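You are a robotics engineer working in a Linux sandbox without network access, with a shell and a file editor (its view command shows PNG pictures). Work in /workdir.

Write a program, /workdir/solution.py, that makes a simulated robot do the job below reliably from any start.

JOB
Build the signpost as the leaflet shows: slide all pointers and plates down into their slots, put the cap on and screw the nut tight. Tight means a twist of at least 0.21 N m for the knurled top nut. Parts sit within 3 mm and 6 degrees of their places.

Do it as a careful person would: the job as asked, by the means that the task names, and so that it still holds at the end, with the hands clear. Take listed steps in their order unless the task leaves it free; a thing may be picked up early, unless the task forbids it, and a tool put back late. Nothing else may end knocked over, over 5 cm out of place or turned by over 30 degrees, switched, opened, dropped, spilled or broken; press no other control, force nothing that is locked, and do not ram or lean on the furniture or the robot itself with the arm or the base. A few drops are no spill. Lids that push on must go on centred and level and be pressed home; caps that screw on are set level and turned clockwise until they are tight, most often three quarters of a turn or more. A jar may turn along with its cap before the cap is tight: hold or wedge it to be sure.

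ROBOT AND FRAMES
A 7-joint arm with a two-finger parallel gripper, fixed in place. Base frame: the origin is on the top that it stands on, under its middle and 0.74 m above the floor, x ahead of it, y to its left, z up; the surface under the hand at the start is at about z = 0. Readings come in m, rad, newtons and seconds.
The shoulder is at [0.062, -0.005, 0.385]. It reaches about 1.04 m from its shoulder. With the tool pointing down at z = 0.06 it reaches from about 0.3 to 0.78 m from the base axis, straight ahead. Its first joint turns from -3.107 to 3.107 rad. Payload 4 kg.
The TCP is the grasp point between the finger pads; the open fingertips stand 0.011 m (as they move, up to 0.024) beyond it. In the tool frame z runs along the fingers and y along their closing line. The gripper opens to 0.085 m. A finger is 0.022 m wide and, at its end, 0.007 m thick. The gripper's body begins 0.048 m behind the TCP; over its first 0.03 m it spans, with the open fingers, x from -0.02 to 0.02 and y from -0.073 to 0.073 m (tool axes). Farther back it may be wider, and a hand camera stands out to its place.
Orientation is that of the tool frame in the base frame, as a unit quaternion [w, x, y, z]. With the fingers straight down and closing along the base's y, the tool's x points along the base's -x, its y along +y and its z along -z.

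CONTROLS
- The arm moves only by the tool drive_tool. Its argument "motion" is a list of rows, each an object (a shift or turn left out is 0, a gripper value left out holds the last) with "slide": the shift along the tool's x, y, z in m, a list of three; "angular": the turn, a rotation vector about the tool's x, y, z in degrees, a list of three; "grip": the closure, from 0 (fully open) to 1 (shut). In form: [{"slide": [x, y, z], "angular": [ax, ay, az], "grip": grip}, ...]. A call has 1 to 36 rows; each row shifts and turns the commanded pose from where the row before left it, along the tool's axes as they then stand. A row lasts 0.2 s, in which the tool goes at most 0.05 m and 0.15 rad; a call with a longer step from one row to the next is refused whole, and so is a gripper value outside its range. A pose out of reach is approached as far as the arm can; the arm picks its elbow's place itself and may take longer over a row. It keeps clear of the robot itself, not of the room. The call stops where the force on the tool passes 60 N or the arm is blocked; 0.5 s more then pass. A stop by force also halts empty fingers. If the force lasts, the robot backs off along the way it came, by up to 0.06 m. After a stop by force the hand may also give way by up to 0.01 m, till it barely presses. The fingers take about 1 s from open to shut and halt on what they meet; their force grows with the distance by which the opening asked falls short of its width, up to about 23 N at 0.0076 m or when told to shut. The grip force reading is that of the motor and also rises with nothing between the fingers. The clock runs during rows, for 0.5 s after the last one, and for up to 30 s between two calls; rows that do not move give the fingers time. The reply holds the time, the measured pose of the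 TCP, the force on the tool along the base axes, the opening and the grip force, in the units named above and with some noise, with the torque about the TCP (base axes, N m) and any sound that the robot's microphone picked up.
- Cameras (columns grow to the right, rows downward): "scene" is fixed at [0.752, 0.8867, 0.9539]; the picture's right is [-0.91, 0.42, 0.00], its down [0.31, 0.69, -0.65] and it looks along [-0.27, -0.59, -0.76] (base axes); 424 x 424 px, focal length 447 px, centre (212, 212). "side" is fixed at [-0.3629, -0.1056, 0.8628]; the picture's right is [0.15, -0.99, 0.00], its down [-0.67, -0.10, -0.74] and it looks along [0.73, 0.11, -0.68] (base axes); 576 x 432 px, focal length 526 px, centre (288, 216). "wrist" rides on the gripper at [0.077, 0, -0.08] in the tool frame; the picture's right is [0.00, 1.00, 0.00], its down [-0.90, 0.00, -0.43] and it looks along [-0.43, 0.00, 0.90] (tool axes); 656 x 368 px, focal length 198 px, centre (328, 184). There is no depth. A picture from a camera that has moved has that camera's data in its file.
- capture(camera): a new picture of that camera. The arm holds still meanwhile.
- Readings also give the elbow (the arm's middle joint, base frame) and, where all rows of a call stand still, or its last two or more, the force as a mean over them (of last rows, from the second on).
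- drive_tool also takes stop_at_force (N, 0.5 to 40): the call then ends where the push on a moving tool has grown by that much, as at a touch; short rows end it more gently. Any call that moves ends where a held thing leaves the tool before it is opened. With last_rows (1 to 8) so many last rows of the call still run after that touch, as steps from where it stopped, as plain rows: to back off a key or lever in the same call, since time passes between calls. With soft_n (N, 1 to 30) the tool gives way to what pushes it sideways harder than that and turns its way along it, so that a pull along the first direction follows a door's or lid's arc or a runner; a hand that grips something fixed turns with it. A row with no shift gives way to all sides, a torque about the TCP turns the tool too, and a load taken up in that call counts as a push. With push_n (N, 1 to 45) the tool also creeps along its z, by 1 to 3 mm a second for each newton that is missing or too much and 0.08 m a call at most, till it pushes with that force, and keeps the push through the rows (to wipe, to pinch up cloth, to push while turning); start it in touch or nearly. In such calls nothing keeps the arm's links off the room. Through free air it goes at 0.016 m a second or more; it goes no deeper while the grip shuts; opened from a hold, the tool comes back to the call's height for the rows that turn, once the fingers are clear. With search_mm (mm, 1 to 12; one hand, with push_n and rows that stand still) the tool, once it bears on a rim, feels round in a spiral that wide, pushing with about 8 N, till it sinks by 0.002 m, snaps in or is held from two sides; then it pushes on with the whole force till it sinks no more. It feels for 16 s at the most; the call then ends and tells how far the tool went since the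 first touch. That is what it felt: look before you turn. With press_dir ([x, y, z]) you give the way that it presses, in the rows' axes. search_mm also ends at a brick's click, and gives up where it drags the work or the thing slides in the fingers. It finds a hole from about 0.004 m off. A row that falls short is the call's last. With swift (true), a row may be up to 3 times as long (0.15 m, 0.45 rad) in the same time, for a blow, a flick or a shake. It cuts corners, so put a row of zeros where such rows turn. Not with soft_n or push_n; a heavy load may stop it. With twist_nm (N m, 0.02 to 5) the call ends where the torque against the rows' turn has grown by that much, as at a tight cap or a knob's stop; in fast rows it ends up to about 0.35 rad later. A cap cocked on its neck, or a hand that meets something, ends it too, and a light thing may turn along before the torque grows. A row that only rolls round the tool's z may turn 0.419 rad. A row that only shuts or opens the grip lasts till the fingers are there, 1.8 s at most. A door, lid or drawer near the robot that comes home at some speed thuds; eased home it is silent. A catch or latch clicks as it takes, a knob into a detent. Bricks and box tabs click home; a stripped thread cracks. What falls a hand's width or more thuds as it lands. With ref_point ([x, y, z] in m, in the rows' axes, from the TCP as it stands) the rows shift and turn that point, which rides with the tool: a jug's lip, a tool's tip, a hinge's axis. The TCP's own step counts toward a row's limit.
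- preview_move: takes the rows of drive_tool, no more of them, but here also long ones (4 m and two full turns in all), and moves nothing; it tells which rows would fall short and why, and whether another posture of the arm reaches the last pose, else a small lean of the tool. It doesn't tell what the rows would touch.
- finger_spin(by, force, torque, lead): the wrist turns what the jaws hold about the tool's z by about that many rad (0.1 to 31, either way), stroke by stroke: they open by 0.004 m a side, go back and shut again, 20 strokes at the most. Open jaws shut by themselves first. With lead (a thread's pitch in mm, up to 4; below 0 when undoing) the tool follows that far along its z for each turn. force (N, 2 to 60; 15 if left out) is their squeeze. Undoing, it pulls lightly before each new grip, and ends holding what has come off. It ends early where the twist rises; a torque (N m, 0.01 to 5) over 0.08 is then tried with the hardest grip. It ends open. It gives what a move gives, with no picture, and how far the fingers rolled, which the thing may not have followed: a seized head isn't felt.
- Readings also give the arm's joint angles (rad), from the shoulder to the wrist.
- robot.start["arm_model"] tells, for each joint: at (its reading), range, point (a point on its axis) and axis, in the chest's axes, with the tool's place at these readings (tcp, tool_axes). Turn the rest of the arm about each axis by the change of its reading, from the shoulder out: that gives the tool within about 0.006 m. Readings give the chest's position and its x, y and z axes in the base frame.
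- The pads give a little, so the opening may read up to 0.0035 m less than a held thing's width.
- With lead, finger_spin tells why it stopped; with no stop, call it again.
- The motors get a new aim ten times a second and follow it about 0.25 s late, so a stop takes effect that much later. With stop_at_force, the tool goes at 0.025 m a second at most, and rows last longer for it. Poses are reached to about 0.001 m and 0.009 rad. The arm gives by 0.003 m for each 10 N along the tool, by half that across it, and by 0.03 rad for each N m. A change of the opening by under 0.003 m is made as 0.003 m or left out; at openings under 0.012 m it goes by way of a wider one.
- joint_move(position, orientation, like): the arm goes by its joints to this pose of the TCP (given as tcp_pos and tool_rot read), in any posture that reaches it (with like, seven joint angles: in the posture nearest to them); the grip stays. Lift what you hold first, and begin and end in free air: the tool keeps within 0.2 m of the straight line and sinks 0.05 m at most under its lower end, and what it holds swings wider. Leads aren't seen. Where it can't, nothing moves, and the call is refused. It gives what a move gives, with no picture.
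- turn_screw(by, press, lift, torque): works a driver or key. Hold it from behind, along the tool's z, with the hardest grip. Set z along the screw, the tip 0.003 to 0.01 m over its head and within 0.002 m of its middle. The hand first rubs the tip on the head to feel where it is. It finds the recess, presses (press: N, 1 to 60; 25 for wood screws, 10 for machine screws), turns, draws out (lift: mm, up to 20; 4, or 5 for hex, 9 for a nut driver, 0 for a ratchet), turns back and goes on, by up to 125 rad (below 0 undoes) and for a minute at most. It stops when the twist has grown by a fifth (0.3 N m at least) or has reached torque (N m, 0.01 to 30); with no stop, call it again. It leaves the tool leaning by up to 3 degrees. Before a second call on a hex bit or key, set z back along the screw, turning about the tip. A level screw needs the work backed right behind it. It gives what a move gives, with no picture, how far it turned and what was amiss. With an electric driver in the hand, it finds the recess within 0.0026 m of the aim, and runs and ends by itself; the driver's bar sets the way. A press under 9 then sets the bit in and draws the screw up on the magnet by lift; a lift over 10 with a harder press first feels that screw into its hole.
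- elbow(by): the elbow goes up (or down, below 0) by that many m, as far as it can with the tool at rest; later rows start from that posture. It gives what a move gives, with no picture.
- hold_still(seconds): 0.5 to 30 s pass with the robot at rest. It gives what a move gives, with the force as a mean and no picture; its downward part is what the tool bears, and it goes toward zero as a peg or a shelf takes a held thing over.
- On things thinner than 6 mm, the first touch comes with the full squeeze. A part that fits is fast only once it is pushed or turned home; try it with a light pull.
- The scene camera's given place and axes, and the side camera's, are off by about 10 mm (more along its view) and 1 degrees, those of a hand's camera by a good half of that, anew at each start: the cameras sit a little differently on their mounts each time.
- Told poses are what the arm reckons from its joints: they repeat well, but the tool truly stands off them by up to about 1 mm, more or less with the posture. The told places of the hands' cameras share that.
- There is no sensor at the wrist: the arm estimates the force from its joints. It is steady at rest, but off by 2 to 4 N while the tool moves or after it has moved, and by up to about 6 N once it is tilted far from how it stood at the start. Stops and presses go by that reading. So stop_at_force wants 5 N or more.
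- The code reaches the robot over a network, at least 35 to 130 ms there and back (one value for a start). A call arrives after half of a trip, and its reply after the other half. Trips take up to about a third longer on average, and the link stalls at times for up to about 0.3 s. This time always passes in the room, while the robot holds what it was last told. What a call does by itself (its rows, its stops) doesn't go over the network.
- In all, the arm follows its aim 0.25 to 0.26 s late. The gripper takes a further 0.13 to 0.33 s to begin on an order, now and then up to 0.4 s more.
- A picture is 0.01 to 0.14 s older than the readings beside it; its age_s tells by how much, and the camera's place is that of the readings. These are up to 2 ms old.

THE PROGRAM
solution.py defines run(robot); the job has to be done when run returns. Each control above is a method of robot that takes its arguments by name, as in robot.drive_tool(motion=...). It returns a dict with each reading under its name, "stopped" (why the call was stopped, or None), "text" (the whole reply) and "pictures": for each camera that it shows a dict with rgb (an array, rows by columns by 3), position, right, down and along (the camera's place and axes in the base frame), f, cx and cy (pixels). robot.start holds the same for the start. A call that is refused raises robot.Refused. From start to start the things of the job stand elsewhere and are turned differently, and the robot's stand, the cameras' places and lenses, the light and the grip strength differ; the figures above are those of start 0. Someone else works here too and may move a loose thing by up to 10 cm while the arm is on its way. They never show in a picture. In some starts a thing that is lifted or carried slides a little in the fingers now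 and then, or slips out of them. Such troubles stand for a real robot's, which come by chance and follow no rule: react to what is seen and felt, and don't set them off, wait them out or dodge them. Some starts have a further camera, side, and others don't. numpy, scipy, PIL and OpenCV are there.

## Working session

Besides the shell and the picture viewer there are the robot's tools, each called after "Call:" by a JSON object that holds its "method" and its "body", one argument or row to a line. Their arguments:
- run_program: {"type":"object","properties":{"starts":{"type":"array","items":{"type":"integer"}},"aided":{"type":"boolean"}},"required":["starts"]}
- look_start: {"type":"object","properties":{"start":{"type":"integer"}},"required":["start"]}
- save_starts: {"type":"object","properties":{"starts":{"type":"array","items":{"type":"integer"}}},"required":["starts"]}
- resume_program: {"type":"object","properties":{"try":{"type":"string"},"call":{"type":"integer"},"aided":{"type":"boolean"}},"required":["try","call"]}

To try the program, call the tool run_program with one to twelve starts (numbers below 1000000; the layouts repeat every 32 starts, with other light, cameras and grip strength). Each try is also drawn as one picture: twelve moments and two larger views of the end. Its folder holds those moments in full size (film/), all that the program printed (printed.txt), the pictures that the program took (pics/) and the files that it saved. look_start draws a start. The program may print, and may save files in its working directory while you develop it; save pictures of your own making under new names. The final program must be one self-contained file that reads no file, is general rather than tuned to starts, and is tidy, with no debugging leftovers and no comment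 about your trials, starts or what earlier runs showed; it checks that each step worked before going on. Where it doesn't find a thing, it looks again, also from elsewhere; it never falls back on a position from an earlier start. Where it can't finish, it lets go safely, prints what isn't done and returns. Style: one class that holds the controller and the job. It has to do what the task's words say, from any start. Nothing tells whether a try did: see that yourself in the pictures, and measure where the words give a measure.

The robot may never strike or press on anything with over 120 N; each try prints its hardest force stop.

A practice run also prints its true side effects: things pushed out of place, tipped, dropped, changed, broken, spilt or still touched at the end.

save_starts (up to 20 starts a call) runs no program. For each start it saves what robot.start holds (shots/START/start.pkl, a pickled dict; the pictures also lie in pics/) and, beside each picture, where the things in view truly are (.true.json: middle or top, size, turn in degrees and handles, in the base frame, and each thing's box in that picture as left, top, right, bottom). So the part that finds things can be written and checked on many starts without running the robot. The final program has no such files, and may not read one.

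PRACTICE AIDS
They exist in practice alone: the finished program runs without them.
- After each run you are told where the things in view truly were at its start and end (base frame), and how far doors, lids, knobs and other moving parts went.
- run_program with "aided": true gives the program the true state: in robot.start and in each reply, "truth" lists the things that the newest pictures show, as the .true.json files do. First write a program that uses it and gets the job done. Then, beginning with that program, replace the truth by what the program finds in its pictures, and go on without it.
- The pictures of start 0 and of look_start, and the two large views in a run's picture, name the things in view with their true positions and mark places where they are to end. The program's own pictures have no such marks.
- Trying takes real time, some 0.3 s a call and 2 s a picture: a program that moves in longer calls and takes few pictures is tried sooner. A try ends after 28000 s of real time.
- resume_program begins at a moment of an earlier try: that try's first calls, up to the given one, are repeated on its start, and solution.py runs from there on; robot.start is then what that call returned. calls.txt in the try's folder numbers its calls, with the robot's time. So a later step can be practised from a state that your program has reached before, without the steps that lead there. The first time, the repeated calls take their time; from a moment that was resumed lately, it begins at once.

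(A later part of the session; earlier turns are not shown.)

```bash
cd /workdir && cat src/a_geom.py src/b_things.py
```

```text
"""Build the signpost of the leaflet: six pointers, two plates, the cap and the nut."""
from contextlib import suppress
from itertools import product
from types import SimpleNamespace

import cv2
import numpy as np
from scipy.spatial import ConvexHull
from scipy.spatial.transform import Rotation

# ---------------------------------------------------------------- poses (4 x 4 matrices)

UP = np.array([0.0, 0.0, 1.0])


def shift(x=0.0, y=0.0, z=0.0):
    pose = np.eye(4)
    pose[:3, 3] = x, y, z
    return pose


def spin(vector):
    """The turn by a rotation vector (rad)."""
    pose = np.eye(4)
    pose[:3, :3] = cv2.Rodrigues(np.asarray(vector, float))[0]
    return pose


def turn(axis, degrees):
    return spin(np.radians(degrees) * np.eye(3)['xyz'.index(axis)])


def nudge(step):
    """The pose of a small step: three shifts, then a rotation vector."""
    return shift(*step[:3]) @ spin(step[3:6])


def nudges(steps):
    poses = np.tile(np.eye(4), (len(steps), 1, 1))
    poses[:, :3, 3], poses[:, :3, :3] = steps[:, :3], Rotation.from_rotvec(steps[:, 3:]).as_matrix()
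    return poses


def step_of(pose):
    return np.r_[pose[:3, 3], Rotation.from_matrix(pose[:3, :3]).as_rotvec()]


def inverse(pose):
    return np.linalg.inv(pose)


def apply(pose, points):
    return np.asarray(points, float) @ pose[:3, :3].T + pose[:3, 3]


def apply_each(poses, points):
    return points @ poses[:, :3, :3].transpose(0, 2, 1) + poses[:, None, :3, 3]


def unit(vectors):
    return vectors / np.maximum(np.linalg.norm(vectors, axis=-1, keepdims=True), 1e-12)


def frame(axes, place):
    """The pose with these three (rounded) axes at this place."""
    u, _, vt = np.linalg.svd(np.array(axes, float).T)
    pose = shift(*place)
    pose[:3, :3] = u @ vt
    return pose


def heading(pose):
    """Where the pose's x axis points, in degrees about the vertical."""
    return np.degrees(np.arctan2(pose[1, 0], pose[0, 0]))


def angle_between(a, b):
    return np.degrees(np.arccos(np.clip(np.dot(a, b), -1, 1)))


# ---------------------------------------------------------------- shapes (unions of convex pieces)

def prism(outline, axis, low, high):
    """An outline drawn out along an axis (0, 1, 2); all in mm. Gives its corners and edges in m."""
    rings = [np.insert(np.array(outline, float), axis, level, axis=1) / 1000 for level in (low, high)]
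    edges = [(a, b) for ring in rings for a, b in zip(ring, np.roll(ring, -1, axis=0))]
    return np.vstack(rings), edges + list(zip(*rings))


def block(x0, x1, y0, y1, z0, z1):
    return prism([(x0, y0), (x1, y0), (x1, y1), (x0, y1)], 2, z0, z1)


def lathe(profile, sides=16):
    """A convex body turned about z, from (radius, z) pairs in mm."""
    angles = np.arange(sides) * 2 * np.pi / sides
    rings = [np.c_[r * np.cos(angles), r * np.sin(angles), np.full(sides, z)] / 1000 for r, z in profile]
    return np.vstack(rings), []


def edge_points(edges, spacing, most):
    """Points along edges, with the edges' directions."""
    points, along = [np.empty((0, 3))], [np.empty((0, 3))]
    for a, b in edges:
        count = int(np.clip(np.linalg.norm(b - a) / spacing, 1, most))
        points.append(a + np.outer((np.arange(count) + 1) / (count + 1), b - a))
        along.append(np.tile(unit(b - a), (count, 1)))
    return np.vstack(points), np.vstack(along)


def lattice(xs, ys, zs):
    return np.array([(x, y, z) for x in xs for y in ys for z in zs]) / 1000


def solid(*pieces, core=None, edges=None, spacing=0.003, most=14):
    """A shape: the corners and faces of its pieces, points on those edges that can show, and points inside."""
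    hulls = [np.unique(ConvexHull(corners).equations.round(7), axis=0) for corners, _ in pieces]
    size = max(map(len, hulls))
    faces = np.array([np.vstack([h, np.tile(h[0], (size - len(h), 1))]) for h in hulls])
    points, along = edge_points(edges or [e for _, own in pieces for e in own], spacing, most)
    if edges is None:
        free = ((points @ faces[..., :3].transpose(0, 2, 1) + faces[:, None, :, 3]).max(2) < 1e-5).sum(0) < 2
        points, along = points[free], along[free]
    return SimpleNamespace(corners=[c for c, _ in pieces], faces=faces, points=points, along=along, core=core)


def blocked(shape, pose, eye, points, reach):
    """Which sight lines from the eye to the points meet the shape, within that share of their length."""
    local = inverse(pose)
    eye = apply(local, eye)
    rate = (apply(local, points) - eye) @ shape.faces[..., :3].transpose(0, 2, 1)
    height = (shape.faces[..., :3] @ eye + shape.faces[..., 3])[:, None, :]
    at = -height / np.where(np.abs(rate) < 1e-12, 1e-12, rate)
    enter = np.where(rate <= -1e-12, at, 0).max(2)
    leave = np.where(rate > -1e-12, at, np.inf).min(2)
    return ((enter < leave) & (enter < reach)).any(0)


# ---------------------------------------------------------------- the things (sizes in mm)
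# Post: z up from the table, x to its right, y to its back. Pointer and plate: the origin is the
# middle of the T's back, x leads away from the post, z is up. Cap and nut: z up from the underside.

POST_TOP = 0.227
STUD_TOP = 0.247
SLOT_AT = 0.0116                # from the post's axis to the back of a T that sits in the middle of its slot
SLOT_FLOOR = 0.050
SLOT_TURN = {'right': 0, 'left': 180, 'front': -90}


def post_shape():
    slotted = [(19, -19), (19, -2.55), (15.9, -2.55), (15.9, -7.5), (11.05, -7.5), (11.05, 7.5),
               (15.9, 7.5), (15.9, 2.55), (19, 2.55), (19, 19)]
    lines = [(slotted, degrees, POST_TOP) for degrees in SLOT_TURN.values()]
    lines += [([(19, -19), (19, 19)], 90, POST_TOP)]
    lines += [([(48, -48), (48, 48)], degrees, 0.004) for degrees in (0, 90, 180, 270)]
    edges = []
    for line, degrees, level in lines:
        corners = apply(turn('z', degrees), [(x / 1000, y / 1000, level) for x, y in line])
        edges += list(zip(corners, corners[1:]))
    return solid(block(-19, 19, -19, 19, 0, POST_TOP * 1000), block(-26, 26, -26, 26, 0, 35),
                 lathe([(4.5, POST_TOP * 1000), (4.5, STUD_TOP * 1000)], 8), edges=edges, spacing=0.002)


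POST = post_shape()
POINTER_PIECES = (block(0, 3.7, -6.85, 6.85, -27.5, 27.5),
                  prism([(3.7, -27.5), (180, -27.5), (205, 0), (180, 27.5), (3.7, 27.5)], 1, -2, 2))
POINTER = solid(*POINTER_PIECES, core=np.vstack([lattice(range(6, 176, 13), [0], (-22, -14, 14, 22)),
                                                 lattice(range(6, 200, 9), [0], [0])]))
PLATE_PIECES = (block(0, 3.7, -6.85, 6.85, -41.2, 41.2), block(3.7, 8, -2, 2, -41.2, 41.2),
                block(8, 11, -32, 32, -41.2, 41.2))
PLATE = solid(*PLATE_PIECES, core=lattice([9.5], (-28, -20, 0, 20, 28), (-16, -3, 10, 23, 33, 39)))
FINE = {'pointer': solid(*POINTER_PIECES, core=np.vstack([POINTER.core, lattice([2], (-5, 5), range(-24, 25, 6))]),
                         spacing=0.001, most=30),
        'plate': solid(*PLATE_PIECES, core=PLATE.core, spacing=0.001, most=20)}
CAP = solid(block(-22.5, 22.5, -22.5, 22.5, 0, 16), core=lattice((-18, -8, 8, 18), (-18, -8, 8, 18), (3, 13)),
            spacing=0.0015)
CAP_RIM = solid(block(-22.5, 22.5, -22.5, 22.5, 0, 16), edges=block(-19.5, 19.5, -19.5, 19.5, 0, 1)[1][:4], spacing=0.0015)
NUT = solid(lathe([(14.55, 0), (14.55, 18), (13.5, 20), (10.6, 22), (3, 25)], 32),
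            core=lattice((-9, 0, 9), (-9, 0, 9), (8, 18)))
RACK = solid(block(-95, 95, -72, 72, 0, 12),
             *[block(x - 8, x + 8, y + side - 3.5, y + side + 3.5, 12, 28)
               for x in (-55, 55) for y in (-54, 0, 54) for side in (-6.3, 6.3)],
             core=lattice(range(-87, 88, 29), range(-65, 66, 26), [12]), spacing=0.008)
STAND = solid(block(-78, 78, -28, 28, 0, 10), block(-78, 78, -15, -7, 10, 26), block(-78, 78, 7, 15, 10, 26),
              core=lattice(range(-72, 73, 18), (-23, -11, 11, 23), [10]))
LEAFLET = solid(prism([(-96, 0), (96, 0), (40, 265)], 0, -210, 210),
                core=np.vstack([lattice(range(-195, 196, 39), [z / 2 - 94], [z]) for z in (8, 70, 130, 200, 250)]))


def rest(middle, pose, give, headings=(0, 180)):
    """A way to lie on the table: the pose with the thing's middle over the origin, how much that may vary
    (up in mm, then about the table's x and y in degrees), and the headings to try it in."""
    return SimpleNamespace(pose=pose @ shift(*-np.array(middle) / 1000), middle=np.array(middle) / 1000,
                           sigma=np.r_[give[0] / 1000, np.radians(give[1:])], headings=headings)


# Per kind: its shape, its length and width from above (m), the heights where it shows, and its ways to lie.
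KINDS = {
    'pointer': (POINTER, (0.2, 0.025), (0.012, 0.03, 0.048),
                [rest((102, 0, 0), shift(z=0.033), (7, 1.5, 4)),
                 rest((102, 0, 0), shift(z=0.01) @ turn('x', 90), (7, 10, 5))]),
    'plate': (PLATE, (0.06, 0.02), (0.01, 0.04, 0.06, 0.08),
              [rest((5.5, 0, 0), shift(z=0.049) @ turn('z', 90), (4, 2, 1)),
               rest((5.5, 0, 0), shift(z=0.008) @ turn('y', -90), (4, 8, 8), range(0, 180, 30))]),
    'cap': (CAP, (0.04, 0.04), (0.008, 0.016),
            [rest((0, 0, 8), shift(z=0.009), (3, 2, 2), (0, 30, 60)),
             rest((0, 0, 8), shift(z=0.023) @ turn('x', 90), (3, 2, 2), range(0, 180, 30))]),
    'nut': (NUT, (0.025, 0.025), (0.012,),
            [rest((0, 0, 12), shift(z=0.013), (3, 0.1, 0.1), [0]),
             rest((0, 0, 12), shift(z=0.015) @ turn('x', 90), (3, 0.1, 0.1), range(0, 360, 45)),
             rest((0, 0, 12), shift(z=0.013) @ turn('x', 180), (3, 0.1, 0.1), [0])]),
    'rack': (RACK, (0.19, 0.144), (0.012,), [rest((0, 0, 0), np.eye(4), (0.1, 0.1, 0.1))]),
    'stand': (STAND, (0.156, 0.056), (0.01, 0.02), [rest((0, 0, 0), np.eye(4), (0.1, 0.1, 0.1))]),
    'leaflet': (LEAFLET, (0.42, 0.17), (0.06, 0.12), [rest((0, 0, 0), np.eye(4), (0.1, 0.1, 0.1))])}
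# Poses, from a part's own, in which it looks much the same: a pointer's two ends, a plate's two sides.
ALIKE = {'pointer': [shift(0.102 + x) @ turn('z', end) @ shift(-0.102)
                     for end in (0, 180) for x in (-0.024, -0.012, 0, 0.012, 0.024)],
         'plate': [np.eye(4)] + [shift(x) @ turn('z', 180) @ shift(-x) for x in (0.0055, 0.0095)]}
COLOUR_OF = {'snowflake plate': 'orange', 'house name plate': 'white', 'post cap': 'black', 'knurled top nut': 'yellow',
             'leaflet': 'white', 'first rack': 'walnut', 'second rack': 'walnut', 'plate stand': 'walnut'}
BENCH = np.array([0.65, 0.44])  # half the table's size; the post stands in its middle
ROBOT = solid(block(-105, 120, -145, 225, 60, 103), block(-85, -15, 145, 215, 0, 900), block(5, 115, -55, 55, 0, 440),
              lathe([(110, 0), (110, 60)]))
POST_FOOT = solid(block(-50, 50, -50, 50, 0, 8))
BENCH_TOP = solid(block(-650, 650, -440, 440, -1, 0))


def kind_of(name):
    return name.split()[-1]


def colour_of(name):
    return COLOUR_OF.get(name, name.split()[0])


def turned_over(name, pose):
    middle = KINDS[kind_of(name)][3][0].middle
    return pose @ shift(*middle) @ turn('x', 180) @ shift(*-middle)


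def middle_of(name, pose):
    return apply(pose, KINDS[kind_of(name)][3][0].middle)


# ---------------------------------------------------------------- the hand (tool frame)

def fingertip(opening):
    """How far the fingertips stand beyond the TCP."""
    return 0.024 - 0.057 + np.sqrt(0.057 ** 2 - (opening / 2 - 0.006) ** 2)


def hand_balls(opening):
    """The hand as balls (x, y, z, radius); the first PAD_BALLS of them are the finger pads."""
    gap, tip, share = opening / 2, fingertip(opening), opening / 0.085
    pads = [(x, gap + r, tip - back, r) for x in (-0.008, 0, 0.008)
            for back, r in ((0.0035, 0.0035), (0.011, 0.006), (0.02, 0.006), (0.03, 0.006))]
    root, knee = np.array([gap + 0.008, tip - 0.044]), np.array([gap + 0.023, tip - 0.049])
    outer, inner = np.array([0.054 + 0.008 * share, -0.065 - 0.023 * share]), np.array([0.013, -0.078])
    links = [(x, *(a + (b - a) * s), 0.009) for a, b in ((knee, outer), (root, inner))
             for s in np.linspace(0, 1, 5) for x in (-0.009, 0.009)]
    side = np.array(pads + links + [(0, 0.02, -0.069, 0.021), (0, 0.024, -0.087, 0.02), (0.058, 0.028, -0.149, 0.022)])
    both = np.stack([side, side * [1, -1, 1, 1]], 1).reshape(-1, 4)
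    return np.vstack([both, [(0, 0, -0.068, 0.021), (0, 0, -0.115, 0.041), (0, 0, -0.15, 0.042),
                             (-0.04, 0, -0.097, 0.02), (0.078, 0, -0.097, 0.02), (0.052, 0, -0.111, 0.011),
                             (0.058, 0, -0.149, 0.022)]])


PAD_BALLS = 24


def finger_outlines(opening):
    """Convex point sets that cover the fingers and the palm, as the hand's camera sees them."""
    gap, tip = opening / 2, fingertip(opening)
    pad = [(x, y, z) for x in (-0.012, 0.012) for y in (gap - 0.001, gap + 0.014) for z in (tip + 0.001, tip - 0.04)]
    links = [(x, y, z) for x in (-0.02, 0.02) for y, z in ((gap - 0.001, tip - 0.039), (gap + 0.033, tip - 0.04),
                                                         (0.075, -0.08), (0, -0.08))]
    palm = [(x, y, z) for x in (-0.022, 0.022) for y in (0, 0.03) for z in (-0.046, -0.08)]
    return [np.array(part) * [1, side, 1] for part in (pad, links, palm) for side in (1, -1)]


def ball_grid(xs, ys, zs, radius):
    return np.insert(lattice(xs, ys, zs), 3, radius / 1000, axis=1)


# Boxes (mm) that hold each kind of thing, and balls that stand for it while it is carried.
BULK = {'post': [((-19, -19, 0), (19, 19, 227)), ((-4, -4, 227), (4, 4, 247)), ((-48, -48, 0), (48, 48, 12)),
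                 ((-27, -27, 0), (27, 27, 36))],
        'pointer': [((0, -7, -27.5), (4, 7, 27.5)), ((4, -2, -27.5), (190, 2, 27.5)), ((190, -2, -15), (205, 2, 15))],
        'plate': [((0, -7, -41.2), (8, 7, 41.2)), ((8, -32, -41.2), (11, 32, 41.2))],
        'cap': [((-22.5, -22.5, 0), (22.5, 22.5, 16))],
        'nut': [((-14, -14, 0), (14, 14, 25))],
        'rack': [((-95, -72, 0), (95, 72, 12))] + [((x - 9, y - 10, 12), (x + 9, y + 10, 28))
                                                   for x in (-55, 55) for y in (-54, 0, 54)],
        'stand': [((-78, -28, 0), (78, 28, 10)), ((-78, -15, 10), (78, 15, 26))],
        'leaflet': [((-220, z / 2 - 106, z), (220, 100, z + 68)) for z in (0, 68, 136, 204)]}
BALLS = {'pointer': np.vstack([ball_grid(range(4, 181, 16), [0], (-23.5, 0, 23.5), 4), ball_grid([201], [0], [0], 4)]),
         'plate': ball_grid([7], range(-28, 29, 14), (-37, -12, 12, 37), 4),
         'cap': ball_grid((-15, 0, 15), (-15, 0, 15), [8], 8),
         'nut': ball_grid([0], [0], [13], 13)}


# ---------------------------------------------------------------- the leaflet's steps

WORDS = {'green pointer': 'Village  30 min', 'brown pointer': 'Old Mill  20 min', 'red pointer': 'North Ridge  2 h',
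         'pink pointer': 'Winter Trail  1 h', 'blue pointer': 'High Pass  3 h', 'yellow pointer': 'Lake Valley  45 min'}

STEPS = {'green pointer': ('right', 0), 'brown pointer': ('left', 0), 'red pointer': ('right', 1),
         'pink pointer': ('left', 1), 'blue pointer': ('right', 2), 'yellow pointer': ('left', 2),
         'snowflake plate': ('front', 0), 'house name plate': ('front', 1), 'post cap': None, 'knurled top nut': None}
SURVEY_ORDER = ['leaflet', 'green pointer', 'red pointer', 'pink pointer', 'blue pointer', 'yellow pointer',
                'snowflake plate', 'house name plate', 'plate stand', 'brown pointer', 'post cap', 'knurled top nut',
                'first rack', 'second rack']
UNDERSIDE = {'pointer': -0.0275, 'plate': -0.0412, 'cap': 0, 'nut': 0}
CAP_SEAT = 0.217
NUT_SEAT = 0.233
NUT_START = 0.2405              # the nut's underside where its thread first takes
PITCH = 0.00125
TWIST = 0.26                    # N m, with a margin over the 0.21 that count as tight


def seat_of(name):
    """Where a part belongs, in the post's frame."""
    kind = kind_of(name)
    if STEPS[name] is None:
        return shift(z=CAP_SEAT if kind == 'cap' else NUT_SEAT)
    side, level = STEPS[name]
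    return turn('z', SLOT_TURN[side]) @ shift(SLOT_AT, 0, SLOT_FLOOR - (2 * level + 1) * UNDERSIDE[kind])


def rise_of(name):
    """How far above its seat a part first meets the post."""
    top = {'cap': STUD_TOP - 0.010, 'nut': STUD_TOP}.get(kind_of(name), POST_TOP)
    return top - seat_of(name)[2, 3] - UNDERSIDE[kind_of(name)]


# ---------------------------------------------------------------- ways to hold the parts

def holds_of(kind):
    """Per hold: the tool's pose in the part's frame, the width held, the opening beforehand, a cost, how far the
    hand may stay higher for the table's sake, how the shutting fingers tip the part, and whether it suits the post."""
    rows = []

    def add(pose, width, gape, cost, spare=0.0, tip=0, fits=False):
        tipped = shift(z=UNDERSIDE[kind]) @ turn('x', tip) @ shift(z=-UNDERSIDE[kind])
        for flip in (0, 180):
            rows.append((pose @ turn('z', flip), width / 1000, gape / 1000, cost, spare / 1000, tipped,
                         fits and (flip == 0 or kind in ('cap', 'nut'))))

    def at(x, z, lean):
        return shift(x / 1000, 0, z / 1000) @ turn('y', 180 + lean)

    def low_corner(width, lean):
        return 1000 * fingertip(width / 1000) * np.cos(np.radians(lean)) + 11 * abs(np.sin(np.radians(lean)))

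    if kind == 'pointer':
        for x, lean in product((32, 42, 55, 72, 90, 125, 160), range(-70, 71, 10)):
            for z in (19, 25):
                add(at(x, z, lean), 4, 26, abs(lean) / 200 + (z - 19) / 15 + max(0, x - 100) / 200, fits=x <= 90)
            if x in (42, 90, 160) and lean > 20:
                add(turn('x', 180) @ at(x, 19, lean), 4, 26, 1)
            for tip in (-36, -26, -14, 14, 26, 36) if x in (32, 90, 160) else ():
                add(at(x, 25, lean), 4, min(20 + 1.8 * abs(tip), 85), 3 + abs(tip) / 10 + (lean / 30) ** 2, tip=tip)
        for lean, deep in product(np.arange(-80, -29, 10), (6, 13)):
            add(at(2, 16, lean) @ shift(z=-deep / 1000), 13.7, 34, 2.5 + deep / 20)
        for side, x, lean, under in product((90, -90), range(35, 176, 20), range(-45, 46, 15), (4, 8)):
            add(turn('x', side) @ at(x, low_corner(55, lean) - under, lean), 55, 70,
                1 + abs(x - 95) / 60 + abs(lean) / 45 - under / 15, spare=under - 1.5)
        for side, lean in product((90, -90), range(-60, 61, 10)):
            add(turn('x', side) @ shift(0.00185) @ turn('z', 90) @ at(0, low_corner(3.7, lean) + 1.5, lean), 3.7, 16,
                5 + abs(lean) / 20)
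    elif kind == 'plate':
        for lean, x, z in product(range(-90, 91, 10), (9.5, 15), (26, 33)):
            add(at(x, z, lean), 64, 76, abs(lean) / 200 + (x - 9.5) / 20 + (z - 26) / 20, fits=-30 < lean < 80)
        for lean, z in product((40, 50, 60, 75, 90), (0, 20)):
            add(at(1.5 + low_corner(64, 90 - lean), z, lean), 64, 76, 1, spare=3, fits=lean < 70 and z > 0)
            add(at(7 - low_corner(14, 90 - lean), z, -lean), 14, 36, 1, spare=1)
            add(turn('x', 180) @ at(1.5 + low_corner(64, 90 - lean), z, lean), 64, 76, 1, spare=3)
    elif kind == 'cap':
        for side, lean in product((0, 90), range(-60, 61, 15)):
            pose = turn('z', side) @ at(0.12 * lean, low_corner(45, lean) + 3, lean)
            add(pose, 45, 62, abs(lean) / 45, fits=True)
            add(shift(z=0.016) @ turn('x', 180) @ pose, 45, 62, abs(lean) / 45)
    else:
        for side, lean in product(range(0, 180, 15), range(-60, 61, 15)):
            x, z = 20 * np.sin(np.radians(lean)), low_corner(30, lean)
            add(turn('z', side) @ at(x, z + 3, lean), 30, 48, abs(lean) / 45, fits=lean == 0)
            if side % 90 == 0:
                add(shift(z=0.025) @ turn('x', 180) @ turn('z', side) @ at(x, z + 5, lean), 30, 48, abs(lean) / 45)
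    return SimpleNamespace(**dict(zip(('grip', 'width', 'gape', 'cost', 'spare', 'tipped', 'fits'), map(np.array, zip(*rows)))))


HOLDS = {kind: holds_of(kind) for kind in UNDERSIDE}

# What may become of a held part: it stays as it was grasped, it slides, or it pivots too. Each case has the spread of
# its step in the tool frame, and says how much better the pictures must match it to be believed.
SLIPS = [(np.array([x, 0.0005, z, 0.005, pivot, 0.005]), doubt)
         for x, z, pivot, doubt in ((0.001, 0.001, 0.014, 0), (0.004, 0.015, 0.02, 0.04), (0.005, 0.012, 0.2, 0.08))]

# How a part can be set down on its own, and what that costs.
STANCES = {'pointer': [(shift(-0.1, 0, 0.0275), 0), (turn('y', -90), 2.5)]
           + [(shift(-0.1, 0, 0.007) @ turn('x', side), 6) for side in (90, -90)],
           'plate': [(shift(z=0.0412) @ turn('y', 1.5), 0), (turn('y', -90), 6)],
           **{kind: [(np.eye(4), 0)] + [(shift(z=half) @ turn(axis, side), 6) for axis in 'xy' for side in (90, -90)]
              for kind, half in (('cap', 0.0225), ('nut', 0.015))}}
```

```bash
cd /workdir && cat src/c_vision.py
```

```text
# ---------------------------------------------------------------- pictures

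def make_view(picture):
    """A picture with its camera, and a mask of the pixels that count."""
    rgb = picture['rgb'].astype(np.float32)
    pose = frame([picture['right'], picture['down'], picture['along']], picture['position'])
    return SimpleNamespace(rgb=rgb, pose=pose, focal=picture['f'], tool=None,
                           centre=np.array([picture['cx'] - 0.5, picture['cy'] - 0.5]),
                           clear=np.ones(rgb.shape[:2], np.float32), maps={})


def project(view, points):
    local = apply(inverse(view.pose), points)
    depth = local[..., 2:]
    return np.where(depth > 0.005, local[..., :2] / np.maximum(depth, 0.005) * view.focal + view.centre, -1e4)


def lookup(image, pixels):
    """The image's values at these pixels, zero outside it."""
    flat = pixels.reshape(-1, 2).astype(np.float32)
    padded = np.resize(flat, (len(flat) // 1024 + 1, 1024, 2))
    values = cv2.remap(image, padded, None, cv2.INTER_LINEAR)
    return values.reshape(-1, *image.shape[2:])[:len(flat)].reshape(*pixels.shape[:-1], *image.shape[2:])


def paint(mask, view, point_sets, value):
    """Fill the outlines of convex point sets into a mask."""
    for points in point_sets:
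        depth = apply(inverse(view.pose), points)[:, 2] - 0.01
        ahead, behind = points[depth > 0], points[depth <= 0]
        share = depth[depth > 0, None] / (depth[depth > 0, None] - depth[depth <= 0])
        cuts = ahead[:, None] + share[..., None] * (behind - ahead[:, None])
        if len(ahead):
            pixels = project(view, np.vstack([ahead, cuts.reshape(-1, 3)]))
            cv2.fillConvexPoly(mask, cv2.convexHull(np.round(pixels * 16).astype(np.int32)), value, shift=4)
    return mask


def tints(view):
    """Per pixel: redness, blueness and brightness (log ratios), measured against the wood in the picture."""
    if 'tints' not in view.maps:
        level = np.log(view.rgb + 8)
        red, green, blue = level.transpose(2, 0, 1)
        wood = level[(red > green + 0.1) & (green > blue + 0.15) & (view.clear > 0)]
        wood = wood if len(wood) > 500 else level.reshape(-1, 3)
        red, green, blue = (level - np.median(wood[wood[:, 1] >= np.median(wood[:, 1])], axis=0)).transpose(2, 0, 1)
        view.maps['tints'] = np.dstack([red - green, blue - green, green])
    return view.maps['tints']


def ramp(value, low, high):
    return np.clip((value - low) / (high - low), 0, 1)


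# Colours, as tests on a pixel's redness r, blueness b and brightness v.
COLOURS = {
    'green': lambda r, b, v: ramp(r + 0.4 * b, -0.15, -0.3) * ramp(b, 0.3, 0.15) * ramp(r, -0.1, -0.22),
    'blue': lambda r, b, v: ramp(b - r, 0.55, 0.85) * ramp(b, 0.35, 0.5) * ramp(r, 0.05, -0.1),
    'pink': lambda r, b, v: ramp(r, 0.08, 0.25) * ramp(b - 0.25 * r, 0.15, 0.3),
    'red': lambda r, b, v: ramp(r + 0.5 * b, 0.2, 0.38) * ramp(b - 0.25 * r, 0.22, 0.1) * ramp(b, -0.5, -0.35),
    'yellow': lambda r, b, v: ramp(b, -0.25, -0.5) * ramp(r + 0.3 * b, 0.08, -0.02) * ramp(r, -0.25, -0.15),
    'orange': lambda r, b, v: (ramp(b - 0.35 * ramp(v, -0.7, 0), -0.22, -0.45) * ramp(r + 0.25 * b, 0.1, 0.2)
                               * ramp(r + 0.5 * b, 0.5, 0.35)),
    'brown': lambda r, b, v: (ramp(r, -0.05, 0.03) * ramp(b, -0.5, -0.35) * ramp(r + 0.5 * b, 0.32, 0.22)
                              * ramp(v - r, -0.4, -1.1)),
    'black': lambda r, b, v: ramp(v, -0.3, -0.55) * ramp(b - r, 0.15, 0.35) * ramp(b, 0.52, 0.42) * ramp(b, 0.05, 0.15),
    'white': lambda r, b, v: ramp(v, -0.75, -0.45) * ramp(b - r, 0.1, 0.25) * ramp(b - r, 0.8, 0.65) * ramp(r, 0.1, 0),
    'walnut': lambda r, b, v: ramp(r + 0.6 * b - 0.15 * v, 0.04, 0.17) * ramp(np.hypot(r - 0.1, b), 0.3, 0.2),
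    'dark': lambda r, b, v: ramp(v, -0.2, -0.5) * ramp(b - r, 0.4, 0.6) * ramp(b - r, 1.25, 1.05),
    'grey': lambda r, b, v: ramp(v, -0.7, -0.4) * ramp(b - r, 0.2, 0.4)}


def shade(view, name):
    """How much each pixel looks like this colour, 0 to 1."""
    if name not in view.maps:
        like = COLOURS[name](*tints(view).transpose(2, 0, 1))
        if name == 'brown':                     # brown wood is all around, but only the pointer bears letters
            like = 0.5 * like + 2 * brown_lettering(view)
        view.maps[name] = (like * view.clear).astype(np.float32)
    return view.maps[name]


def brown_lettering(view):
    """How much each pixel looks like white print on a dark, warm ground."""
    red, blue, bright = cv2.GaussianBlur(tints(view), (0, 0), 0.7).transpose(2, 0, 1)
    disc = cv2.getStructuringElement(cv2.MORPH_ELLIPSE, (13, 13))
    paler, brighter = (cv2.morphologyEx(level, cv2.MORPH_TOPHAT, disc) for level in (blue - red, bright))
    ground = cv2.morphologyEx(red, cv2.MORPH_CLOSE, disc)
    return (ramp(paler, 0.1, 0.3) * ramp(brighter, 0.15, 0.4) * ramp(bright - brighter, -0.35, -0.55)
            * ramp(ground, 0, 0.06) * ramp(ground, 0.45, 0.35) * ramp(blue - red, -0.15, 0.05))


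def slopes(view):
    """The colour gradient's structure tensor (xx, xy, yy), squashed so that every clear edge counts alike."""
    if 'slopes' not in view.maps:
        smooth = cv2.GaussianBlur(np.sqrt(view.rgb), (0, 0), 1.0)
        dx, dy = (cv2.Sobel(smooth, -1, *order, scale=1 / 8) for order in ((1, 0), (0, 1)))
        tensor = np.dstack([(dx * dx).sum(2), (dx * dy).sum(2), (dy * dy).sum(2)])
        view.maps['slopes'] = tensor / (tensor[..., :1] + tensor[..., 2:] + 0.3) * view.clear[..., None]
    return view.maps['slopes']


def seen_edges(view, shape, pose, screens=()):
    """The shape's edge points that this view shows: in its own frame, as pixels, and the edges' normals."""
    eye = view.pose[:3, 3]
    if not len(shape.points):                   # a round shape has no edges but its outline
        pixels = project(view, apply(pose, shape.corners[0]))
        ring = cv2.convexHull(pixels.astype(np.float32), returnPoints=False).ravel()
        ring = np.r_[ring, ring[0]]
        run = np.r_[0, np.linalg.norm(np.diff(pixels[ring], axis=0), axis=1).cumsum()]
        own = np.array([np.interp(np.arange(48) / 48 * run[-1], run, values) for values in shape.corners[0][ring].T]).T
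        pixels = project(view, apply(pose, own))
        normals = unit(np.roll(pixels, 1, axis=0) - np.roll(pixels, -1, axis=0))[:, ::-1] * [1, -1]
        shown = lookup(view.clear, pixels) > 0.99
        return own[shown], pixels[shown], normals[shown]
    points = apply(pose, shape.points)
    pixels = project(view, points)
    along = project(view, points + shape.along @ pose[:3, :3].T * 1e-3) - pixels
    scale = view.focal * 1e-3 / np.linalg.norm(points - eye, axis=1)
    shown = (lookup(view.clear, pixels) > 0.99) & (np.linalg.norm(along, axis=1) > 0.1 * scale)
    for other, place in [(shape, pose), *screens]:
        shown &= ~blocked(other, place, eye, points, 0.997)
    return shape.points[shown], pixels[shown], unit(along[shown])[:, ::-1] * [1, -1]


def on_edge(view, pixels, normals):
    """How clearly the picture has an edge with these normals at these pixels (1 at best)."""
    tensor, (nx, ny) = lookup(slopes(view), pixels), normals.T
    across = tensor[..., 0] * nx * nx + 2 * tensor[..., 1] * nx * ny + tensor[..., 2] * ny * ny
    return 1.5 * across - 0.5 * (tensor[..., 0] + tensor[..., 2])


def edge_match(view, shape, pose, poses, screens=()):
    """For poses near the given one: the share of the shape's edges that lie on edges of the picture."""
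    own, _, normals = seen_edges(view, shape, pose, screens)
    if len(own) < 8:
        return np.zeros(len(poses))
    return on_edge(view, project(view, apply_each(poses, own)), normals).mean(1)


def explained(view, shape, pose):
    """How much of the picture's edges the shape accounts for at this pose, and in how many places it should."""
    _, pixels, normals = seen_edges(view, shape, pose)
    if not len(pixels):
        return 0, 1
    single = np.unique((pixels / 2).round(), axis=0, return_index=True)[1]
    return (on_edge(view, pixels[single], normals[single]) - 0.25).sum(), len(single)


def profiles(image, pixels, normals, offsets):
    """The image along each normal, smoothed a little along the edge."""
    sideways = normals[:, None, None, ::-1] * [1, -1] * np.array([-0.8, 0, 0.8])[:, None]
    return lookup(image, pixels[:, None, None] + normals[:, None, None] * offsets[:, None, None] + sideways).mean(2)


def peak(strength, offsets, span):
    """Per row, the offset and the height of the strongest peak, with near ones preferred."""
    inner = strength[:, 1:-1]
    crest = (inner >= strength[:, :-2]) & (inner >= strength[:, 2:])
    best = (inner * crest * np.exp(-0.5 * (offsets[1:-1] / span) ** 2)).argmax(1) + 1
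    before, at, after = (strength[np.arange(len(best)), best + k] for k in (-1, 0, 1))
    part = np.clip(0.5 * (before - after) / np.minimum(before - 2 * at + after, -1e-6), -1, 1)
    return offsets[best] + part * (offsets[1] - offsets[0]), at * crest.any(1)


def sharp_edges(view, shape, pose, span, screens=()):
    """Pair the shape's edge points with the picture's edges within span pixels: points, pixels, normals, weights."""
    own, pixels, normals = seen_edges(view, shape, pose, screens)
    offsets = np.arange(-span - 1, span + 1.01, 0.25)
    colours = profiles(view.rgb, pixels, normals, offsets)
    found, height = peak(np.linalg.norm(colours[:, 6:] - colours[:, :-6], axis=2), offsets[3:-3], span)
    return own, pixels + normals * found[:, None], normals, ramp(height, 5, 30)


def misfit(view, pose, pairs):
    """The distances in pixels between the shape's edges at this pose and the edges they were paired with."""
    own, pixels, normals, _ = pairs
    return ((project(view, apply(pose, own)) - pixels) * normals).sum(1)


def adjust(errors, start, sigma, scale):
    """A few robust Gauss-Newton steps. errors(x) gives distances and their weights; x is held near 0 by sigma."""
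    x = np.array(start, float)
    for _ in range(3):
        error, weight = errors(x)
        rates = np.array([(errors(x + 1e-6 * e)[0] - error) / 1e-6 for e in np.eye(len(x))])
        weight = weight / (1 + (error / scale) ** 2) ** 2 / (3 * scale) ** 2
        x -= np.linalg.solve((rates * weight) @ rates.T + np.diag(sigma ** -2.0),
                             rates @ (weight * error) + x / sigma ** 2)
    return x


def fit(shape, pose, views, sigma, spans, pair=sharp_edges, about=None, start=np.zeros(6)):
    """Move the shape onto its edges in the views. sigma says how far it may shift and turn in the frame 'about'."""
    about = pose if about is None else about
    rest = inverse(about) @ pose
    sigma, step = np.maximum(sigma, 1e-6), start
    for span in spans:
        pairs = [pair(view, shape, about @ nudge(step) @ rest, span) for view in views]
        weights = np.concatenate([p[3] for p in pairs])

        def errors(x):
            moved = about @ nudge(x) @ rest
            return np.concatenate([misfit(v, moved, p) for v, p in zip(views, pairs)]), weights
        step = adjust(errors, step, sigma, 0.4 * span)
    return about @ nudge(step) @ rest


def grid_of(*ranges):
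    """All combinations of values, from (half width, step) pairs."""
    axes = [np.arange(-round(half / step), round(half / step) + 1) * step for half, step in ranges]
    return np.stack(np.meshgrid(*axes, indexing='ij'), -1).reshape(-1, len(axes))


def post_in(view, guess, reach, headings):
    """The post's pose as this one view has it, and how well it matches."""
    best = (-1, guess)
    pixel = (view.pose[2, 3] - POST_TOP) / view.focal
    offsets = grid_of((reach, pixel), (reach, pixel))
    for degrees in headings:
        pose = guess @ turn('z', degrees)
        poses = np.tile(pose, (len(offsets), 1, 1))
        poses[:, :2, 3] += offsets
        match = edge_match(view, POST, pose, poses)
        best = max(best, (match.max(), poses[match.argmax()]), key=lambda b: b[0])
    return best[1], best[0]


def post_sites(views):
    """Places on the table that look like the post's dark foot under its bright top, best first."""
    cell = 0.005
    ground = np.dstack(np.meshgrid(np.arange(-0.2, 0.85, cell), np.arange(-0.85, 0.85, cell)))
    radius = np.hypot(*np.meshgrid(*[np.arange(-20, 21) * cell] * 2))

    def ring(view, name, level, low, high):
        kernel = ((radius >= low) & (radius < high)).astype(np.float32)
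        plan = lookup(shade(view, name), project(view, np.insert(ground, 2, level, axis=2)))
        return cv2.filter2D(plan, -1, kernel / kernel.sum())

    total = 0
    for view in views:
        foot = ring(view, 'dark', 0.008, 0.02, 0.05) - 1.5 * ring(view, 'dark', 0.008, 0.07, 0.09)
        top = ring(view, 'grey', POST_TOP, 0, 0.018) - ring(view, 'grey', POST_TOP, 0.03, 0.05)
        votes = np.clip(foot, 0, 1) * (0.3 + np.clip(cv2.dilate(top, np.ones((3, 3))), 0, 1))
        total = total + votes * 0.3 + cv2.dilate(votes, np.ones((9, 9))) ** 2
    total[np.linalg.norm(ground, axis=2) < 0.18] = 0
    sites = []
    for _ in range(4):
        cell_at = np.unravel_index(total.argmax(), total.shape)
        sites.append((ground[cell_at], total[cell_at]))
        total[np.linalg.norm(ground - ground[cell_at], axis=2) < 0.1] = 0
    return sites


def calibrate(views, mount, post, rough):
    """From views all round the post: the camera's true pose on the hand, the post's, and how well they match.
    rough says that neither is known well enough yet to pair the post's edges with those of the pictures."""
    x, sigma = np.zeros(9), np.array([0.008, 0.008, 0.012, 0.01, 0.01, 0.01, 0.02, 0.02, 0.1])

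    def post_at(x):
        for view in views:
            view.pose = view.tool @ mount @ nudge(x[:6])
        return post @ nudge([x[6], x[7], 0, 0, 0, x[8]])

    if rough:
        ways = [[post_in(view, post @ turn('z', side), 0.014, (-4, -2, 0, 2, 4)) for view in views]
                for side in (0, 90, 180, 270)]
        alone = [pose for pose, _ in max(ways, key=lambda way: sum(match for _, match in way))]
        post, top = alone[0], POST.points[POST.points[:, 2] > 0.1][::4]
        marks = [project(view, apply(pose, top)) for view, pose in zip(views, alone)]

        def mark_errors(x):
            points = apply(post_at(x), top)
            error = np.concatenate([(project(view, points) - mark).ravel() for view, mark in zip(views, marks)])
            return error, np.ones(len(error))
        for scale in (20, 5, 2):
            x = adjust(mark_errors, x, sigma, scale)
    for span in (3, 3, 2, 1.5, 1.2, 1.2):
        pairs = [sharp_edges(view, POST, post_at(x), span) for view in views]
        weights = np.concatenate([p[3] for p in pairs])
        x = adjust(lambda x: (np.concatenate([misfit(view, post_at(x), p) for view, p in zip(views, pairs)]), weights),
                   x, sigma, 0.4 * span)
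    pose = post_at(x)
    return mount @ nudge(x[:6]), pose, np.mean([edge_match(view, POST, pose, pose[None])[0] for view in views])


def surround(view, shape, pose):
    """Points, in the shape's frame, that this view shows just outside its outline."""
    own, _, normals = seen_edges(view, shape, pose)
    points, eye = apply(pose, own), view.pose[:3, 3]
    width = 0.002 + 2 * np.linalg.norm(points - eye, axis=1, keepdims=True) / view.focal
    both = np.vstack([points + side * width * (normals @ view.pose[:3, :2].T) for side in (1, -1)])
    return apply(inverse(pose), both[~blocked(shape, pose, eye, both, np.inf)])


def shown_size(view, shape, pose):
    """How large the view shows the shape: the root of its unhidden area in pixels."""
    pixels = project(view, apply(pose, shape.core))
    share = lookup(view.clear, pixels).mean()
    if share < 0.3 or np.abs(pixels).max() > 3000:
        return 0
    return share * np.sqrt(cv2.contourArea(cv2.convexHull(pixels.astype(np.float32))) + 0.5 * np.ptp(pixels, axis=0).max())


def best_views(views, shape, pose, count):
    sizes = [shown_size(view, shape, pose) for view in views]
    return [views[k] for k in np.argsort(sizes)[::-1][:count] if sizes[k] > 0]


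def contrast(views, shape, colour, pose, poses):
    """For poses near the given one: how much more the shape has of the colour than its surround."""
    sums = np.zeros((2, 2, len(poses)))
    for view in views:
        weight = np.sqrt(shown_size(view, shape, pose))
        for side, points in enumerate((shape.core, surround(view, shape, pose))):
            if len(points):
                pixels = project(view, apply_each(poses, points))
                sums[side] += [weight * lookup(image, pixels).mean(1) for image in (shade(view, colour), view.clear)]
    inside, outside = sums[:, 0] / (sums[:, 1] + 0.3)
    return inside - outside


def likeness(views, shape, colour, pose):
    """How well the views show the shape at this pose, by its colour and by its edges (about 1 at best)."""
    if not views:
        return 0
    edges = np.average([edge_match(view, shape, pose, pose[None])[0] for view in views],
                       weights=[shown_size(view, shape, pose) + 1e-6 for view in views])
    return 0.5 * (contrast(views, shape, colour, pose, pose[None])[0] + edges)


def climb(score, about, own, sigma, chance):
    """The step for which the pose about @ step @ own scores best, from ever narrower random steps."""
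    mean, spread = np.zeros(6), np.array(sigma, float)
    for _ in range(8):
        steps = mean + spread * chance.normal(size=(150, 6))
        steps[0] = mean
        value = score(about @ nudge(mean) @ own, about @ nudges(steps) @ own) - 0.004 * ((steps / sigma) ** 2).sum(1)
        best = steps[np.argsort(value)[-15:]]
        mean, spread = best.mean(0), 0.7 * np.sqrt(((best - mean) ** 2).mean(0)) + 0.15 * spread
    return mean


def between_fingers(views, mount, name, grasped):
    """A held part's pose in the tool frame, given that in which it was grasped, and how well it matches. Between the
    pads it can only slide and pivot in their plane. The hand has moved between the views, so most of them share no
    edges but the part's."""
    kind = kind_of(name)
    shape, pads = FINE.get(kind, KINDS[kind][0]), shift(z=0.008)
    views = [SimpleNamespace(**{**vars(view), 'pose': mount}) for view in views]
    tensors = np.array([slopes(view) for view in views])
    median = (tensors[..., :1] + tensors[..., 2:]).argsort(0)[(len(views) - 1) // 2]
    steady = SimpleNamespace(**{**vars(views[0]), 'maps': {'slopes': np.take_along_axis(tensors, median[None], 0)[0]}})
    own, sight = inverse(pads) @ grasped, unit((grasped[:3, 3] - mount[:3, 3]) * [1, 0, 1])
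    band = grid_of((0.008, 0.0004)) * np.r_[np.cross([0, 1, 0], sight), 0, 0, 0]
    pivots = np.radians(np.r_[-26:0:2, -1, 0, 1, 2:27:2]) if kind != 'nut' else [0]
    cells = np.array([(0, 0, z, 0, pivot, 0) for z in np.arange(-0.006, 0.028, 0.003) for pivot in pivots])
    merits = np.concatenate([edge_match(steady, shape, pads @ nudge(cell) @ own, pads @ nudges(cell + band) @ own)
                             for cell in cells])
    steps, size, finds = (cells[:, None] + band).reshape(-1, 6), explained(steady, shape, grasped)[1], []
    for sigma, doubt in SLIPS if kind != 'nut' else SLIPS[:2]:
        left = merits - 0.01 * ((steps / sigma) ** 2).sum(1)
        for _ in range(4):
            start = steps[left.argmax()]
            left[(np.abs(steps - start) < [0.002, 1, 0.004, 1, 0.04, 1]).all(1)] = -np.inf
            pose = fit(shape, grasped, views, sigma, (1.5, 1.2, 1.2), about=pads, start=start)
            unlikely = doubt + 0.01 * ((step_of(inverse(pads) @ pose @ inverse(own)) / sigma) ** 2).sum()
            finds.append((0.25 + explained(steady, shape, pose)[0] / size - unlikely, pose))
    return best_of(finds)


def sites(views, name, post, count):
    """Places and headings on the table where the views show the thing's colour in about its size, best first."""
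    _, (length, width), levels, _ = KINDS[kind_of(name)]
    cell = 0.005
    ground = np.dstack(np.meshgrid(*[np.arange(-half, half, cell) for half in BENCH]))
    found = seen = 0
    for view in views:
        for level in levels:
            if level not in view.maps:
                view.maps[level] = project(view, apply(post, np.insert(ground, 2, level, axis=2))).astype(np.float32)
            found = found + lookup(shade(view, colour_of(name)), view.maps[level])
            seen = seen + lookup(view.clear, view.maps[level])
    plan = found / (seen + 0.5)
    reach = int((np.hypot(length, width) / 2 + 0.03) / cell)
    x, y = np.meshgrid(*[np.arange(-reach, reach + 1) * cell] * 2)
    headings, votes = np.arange(0, 180, 10), []
    for angle in np.radians(headings):
        out = np.maximum(np.abs(x * np.cos(angle) + y * np.sin(angle)) - length / 2,
                         np.abs(y * np.cos(angle) - x * np.sin(angle)) - width / 2)
        inner, outer = out < 0, (out > 0.012) & (out < 0.03)
        votes.append(cv2.filter2D(plan, -1, inner / inner.sum() - outer / outer.sum(), borderType=cv2.BORDER_CONSTANT))
    votes, found = np.array(votes), []
    for _ in range(count):
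        k, row, column = np.unravel_index(votes.argmax(), votes.shape)
        if votes[k, row, column] < max(0.03, 0.25 * found[0][1] if found else 0):
            break
        found.append((post @ shift(*ground[row, column]) @ turn('z', headings[k]), votes[k, row, column]))
        votes[:, np.linalg.norm(ground - ground[row, column], axis=2) < 0.25 * length + 0.02] = 0
    return [site for site, _ in found]


def hole_shown(views, pose):
    """How clearly the views that face the nut's underside show a dark hole in it, each from -1 to 1."""
    marks, total = apply(pose, np.vstack([np.zeros(3), lathe([(7.5, 0)], 8)[0]])), 0
    for view in views:
        facing = -unit(apply(inverse(pose), view.pose[:3, 3]))[2]
        middle, *ring = lookup(tints(view), project(view, marks))[:, 2]
        total += ramp(facing, 0.2, 0.5) * np.clip(4 * (min(ring) - middle), -1, 1)
    return total


def polish(views, name, pose):
    """The thing's pose on the edges near this pose, and its likeness there."""
    shape, _, _, rests = KINDS[kind_of(name)]
    near = best_views(views, shape, pose, 5)
    if not near:
        return 0, pose
    way = max(rests, key=lambda way: abs(0.01 + way.pose[2, :3] @ pose[2, :3]))
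    sigma = np.r_[0.008, 0.008, way.sigma[0], [way.sigma[1:].max()] * 2, 0.1]
    pose = fit(shape, pose, near[:3], sigma, (4, 3, 2, 1.5), about=shift(*apply(pose, way.middle)))
    sunk = max(0, -0.003 - apply(pose, np.vstack(shape.corners))[:, 2].min())
    score = likeness(near, shape, colour_of(name), pose) - 25 * sunk - 0.03 * (way is not rests[0])
    return score + (0.15 * hole_shown(near, pose) / len(near) if shape is NUT else 0), pose


def place_at(views, name, site, chance):
    """The thing's likeliest pose near a site, and its likeness there."""
    shape, (length, width), _, rests = KINDS[kind_of(name)]
    colour, tries = colour_of(name), []
    for way, degrees in [(way, degrees) for way in rests for degrees in way.headings]:
        about = site @ turn('z', degrees) @ shift(*apply(way.pose, way.middle))
        own = inverse(about) @ site @ turn('z', degrees) @ way.pose
        near = best_views(views, shape, about @ own, 5)
        if near:
            sigma = np.r_[0.006 + 0.08 * length, 0.008 + 0.3 * width, way.sigma, 0.08 + (0.003 + 0.1 * width) / length]
            step = climb(lambda pose, poses: contrast(near, shape, colour, pose, poses), about, own, sigma, chance)
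            tries += [polish(near, name, about @ nudge(step) @ turn('z', off) @ own) for off in (0, -8, 8)]
    score, pose = best_of(tries)
    if pose is None or kind_of(name) not in ALIKE:
        return score, pose
    tries, near = [polish(views, name, pose @ other) for other in ALIKE[kind_of(name)]], best_views(views, shape, pose, 3)
    edges = np.array([sum(explained(view, FINE[kind_of(name)], pose)[0] for view in near) for _, pose in tries])
    return tries[np.argmax([score for score, _ in tries] + 0.3 * edges / max(edges.max(), 1))]


def best_of(finds):
    return max(finds, key=lambda found: found[0], default=(0, None))


def without(views, shape, pose, outside=False):
    """The views with this shape blanked out, or all that lies outside it."""
    cut = []
    for view in views:
        mask = paint(np.zeros(view.clear.shape, np.uint8), view, [apply(pose, c) for c in shape.corners], 1)
        keep = 1 - cv2.dilate(1 - mask if outside else mask, np.ones((3, 3)))
        tints(view)
        maps = {key: image for key, image in view.maps.items() if key == 'tints' or not isinstance(key, str)}
        cut.append(SimpleNamespace(**{**vars(view), 'clear': view.clear * keep, 'maps': maps}))
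    return cut


def legibility(views, name, pose):
    """For each view that shows a pointer at this pose: how well its words match the right way up and upside down."""
    words = np.zeros((60, 520), np.uint8)
    cv2.putText(words, WORDS[name], (10, 40), cv2.FONT_HERSHEY_SIMPLEX, 1.2, 255, 4, cv2.LINE_AA)
    left, _, width, _ = cv2.boundingRect(words)
    patterns = [cv2.GaussianBlur(cv2.resize(words[:, left:left + width].astype(np.float32), size,
                                            interpolation=cv2.INTER_AREA), (0, 0), 2)
                for size in product((276, 284, 292), (46, 53, 60))]
    matches = [(0, 0)]
    for view in best_views(views, POINTER, pose, 3):
        side = 1 if apply(inverse(pose), view.pose[:3, 3])[1] > 0 else -1
        x, z = np.meshgrid(np.arange(25, 188, 0.5)[::-side], np.arange(18, -18, -0.5))
        pixels = project(view, apply(pose, np.dstack([x, np.full(x.shape, 2 * side), z]) / 1000))
        face = lookup(view.rgb, pixels)[..., 1]
        ink = (face - np.median(face)) * lookup(view.clear, pixels) * (-1 if name == 'yellow pointer' else 1)
        matches.append([max(cv2.matchTemplate(ink[::way, ::way].copy(), pattern, cv2.TM_CCOEFF_NORMED).max()
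                            for pattern in patterns) for way in (1, -1)])
    return np.array(matches)


def top_heaviness(views, pose):
    """How much bolder the house name plate's top line is than its bottom line, as far as the views show its face."""
    y, z = np.meshgrid(np.arange(-26, 26, 0.5), np.arange(15, 27))
    lead = 0
    for view in best_views(views, PLATE, pose, 3):
        if unit(apply(inverse(pose), view.pose[:3, 3]))[0] > 0.3:
            lines = [np.dstack([np.full(y.shape, 11), y, way * z]) / 1000 for way in (1, -1)]
            pixels = project(view, apply(pose, lines))
            top, bottom = lookup(tints(view), pixels)[..., 2].std(2).mean(1)
            lead += (top - bottom) * (lookup(view.clear, pixels).min() > 0.99)
    return lead
```

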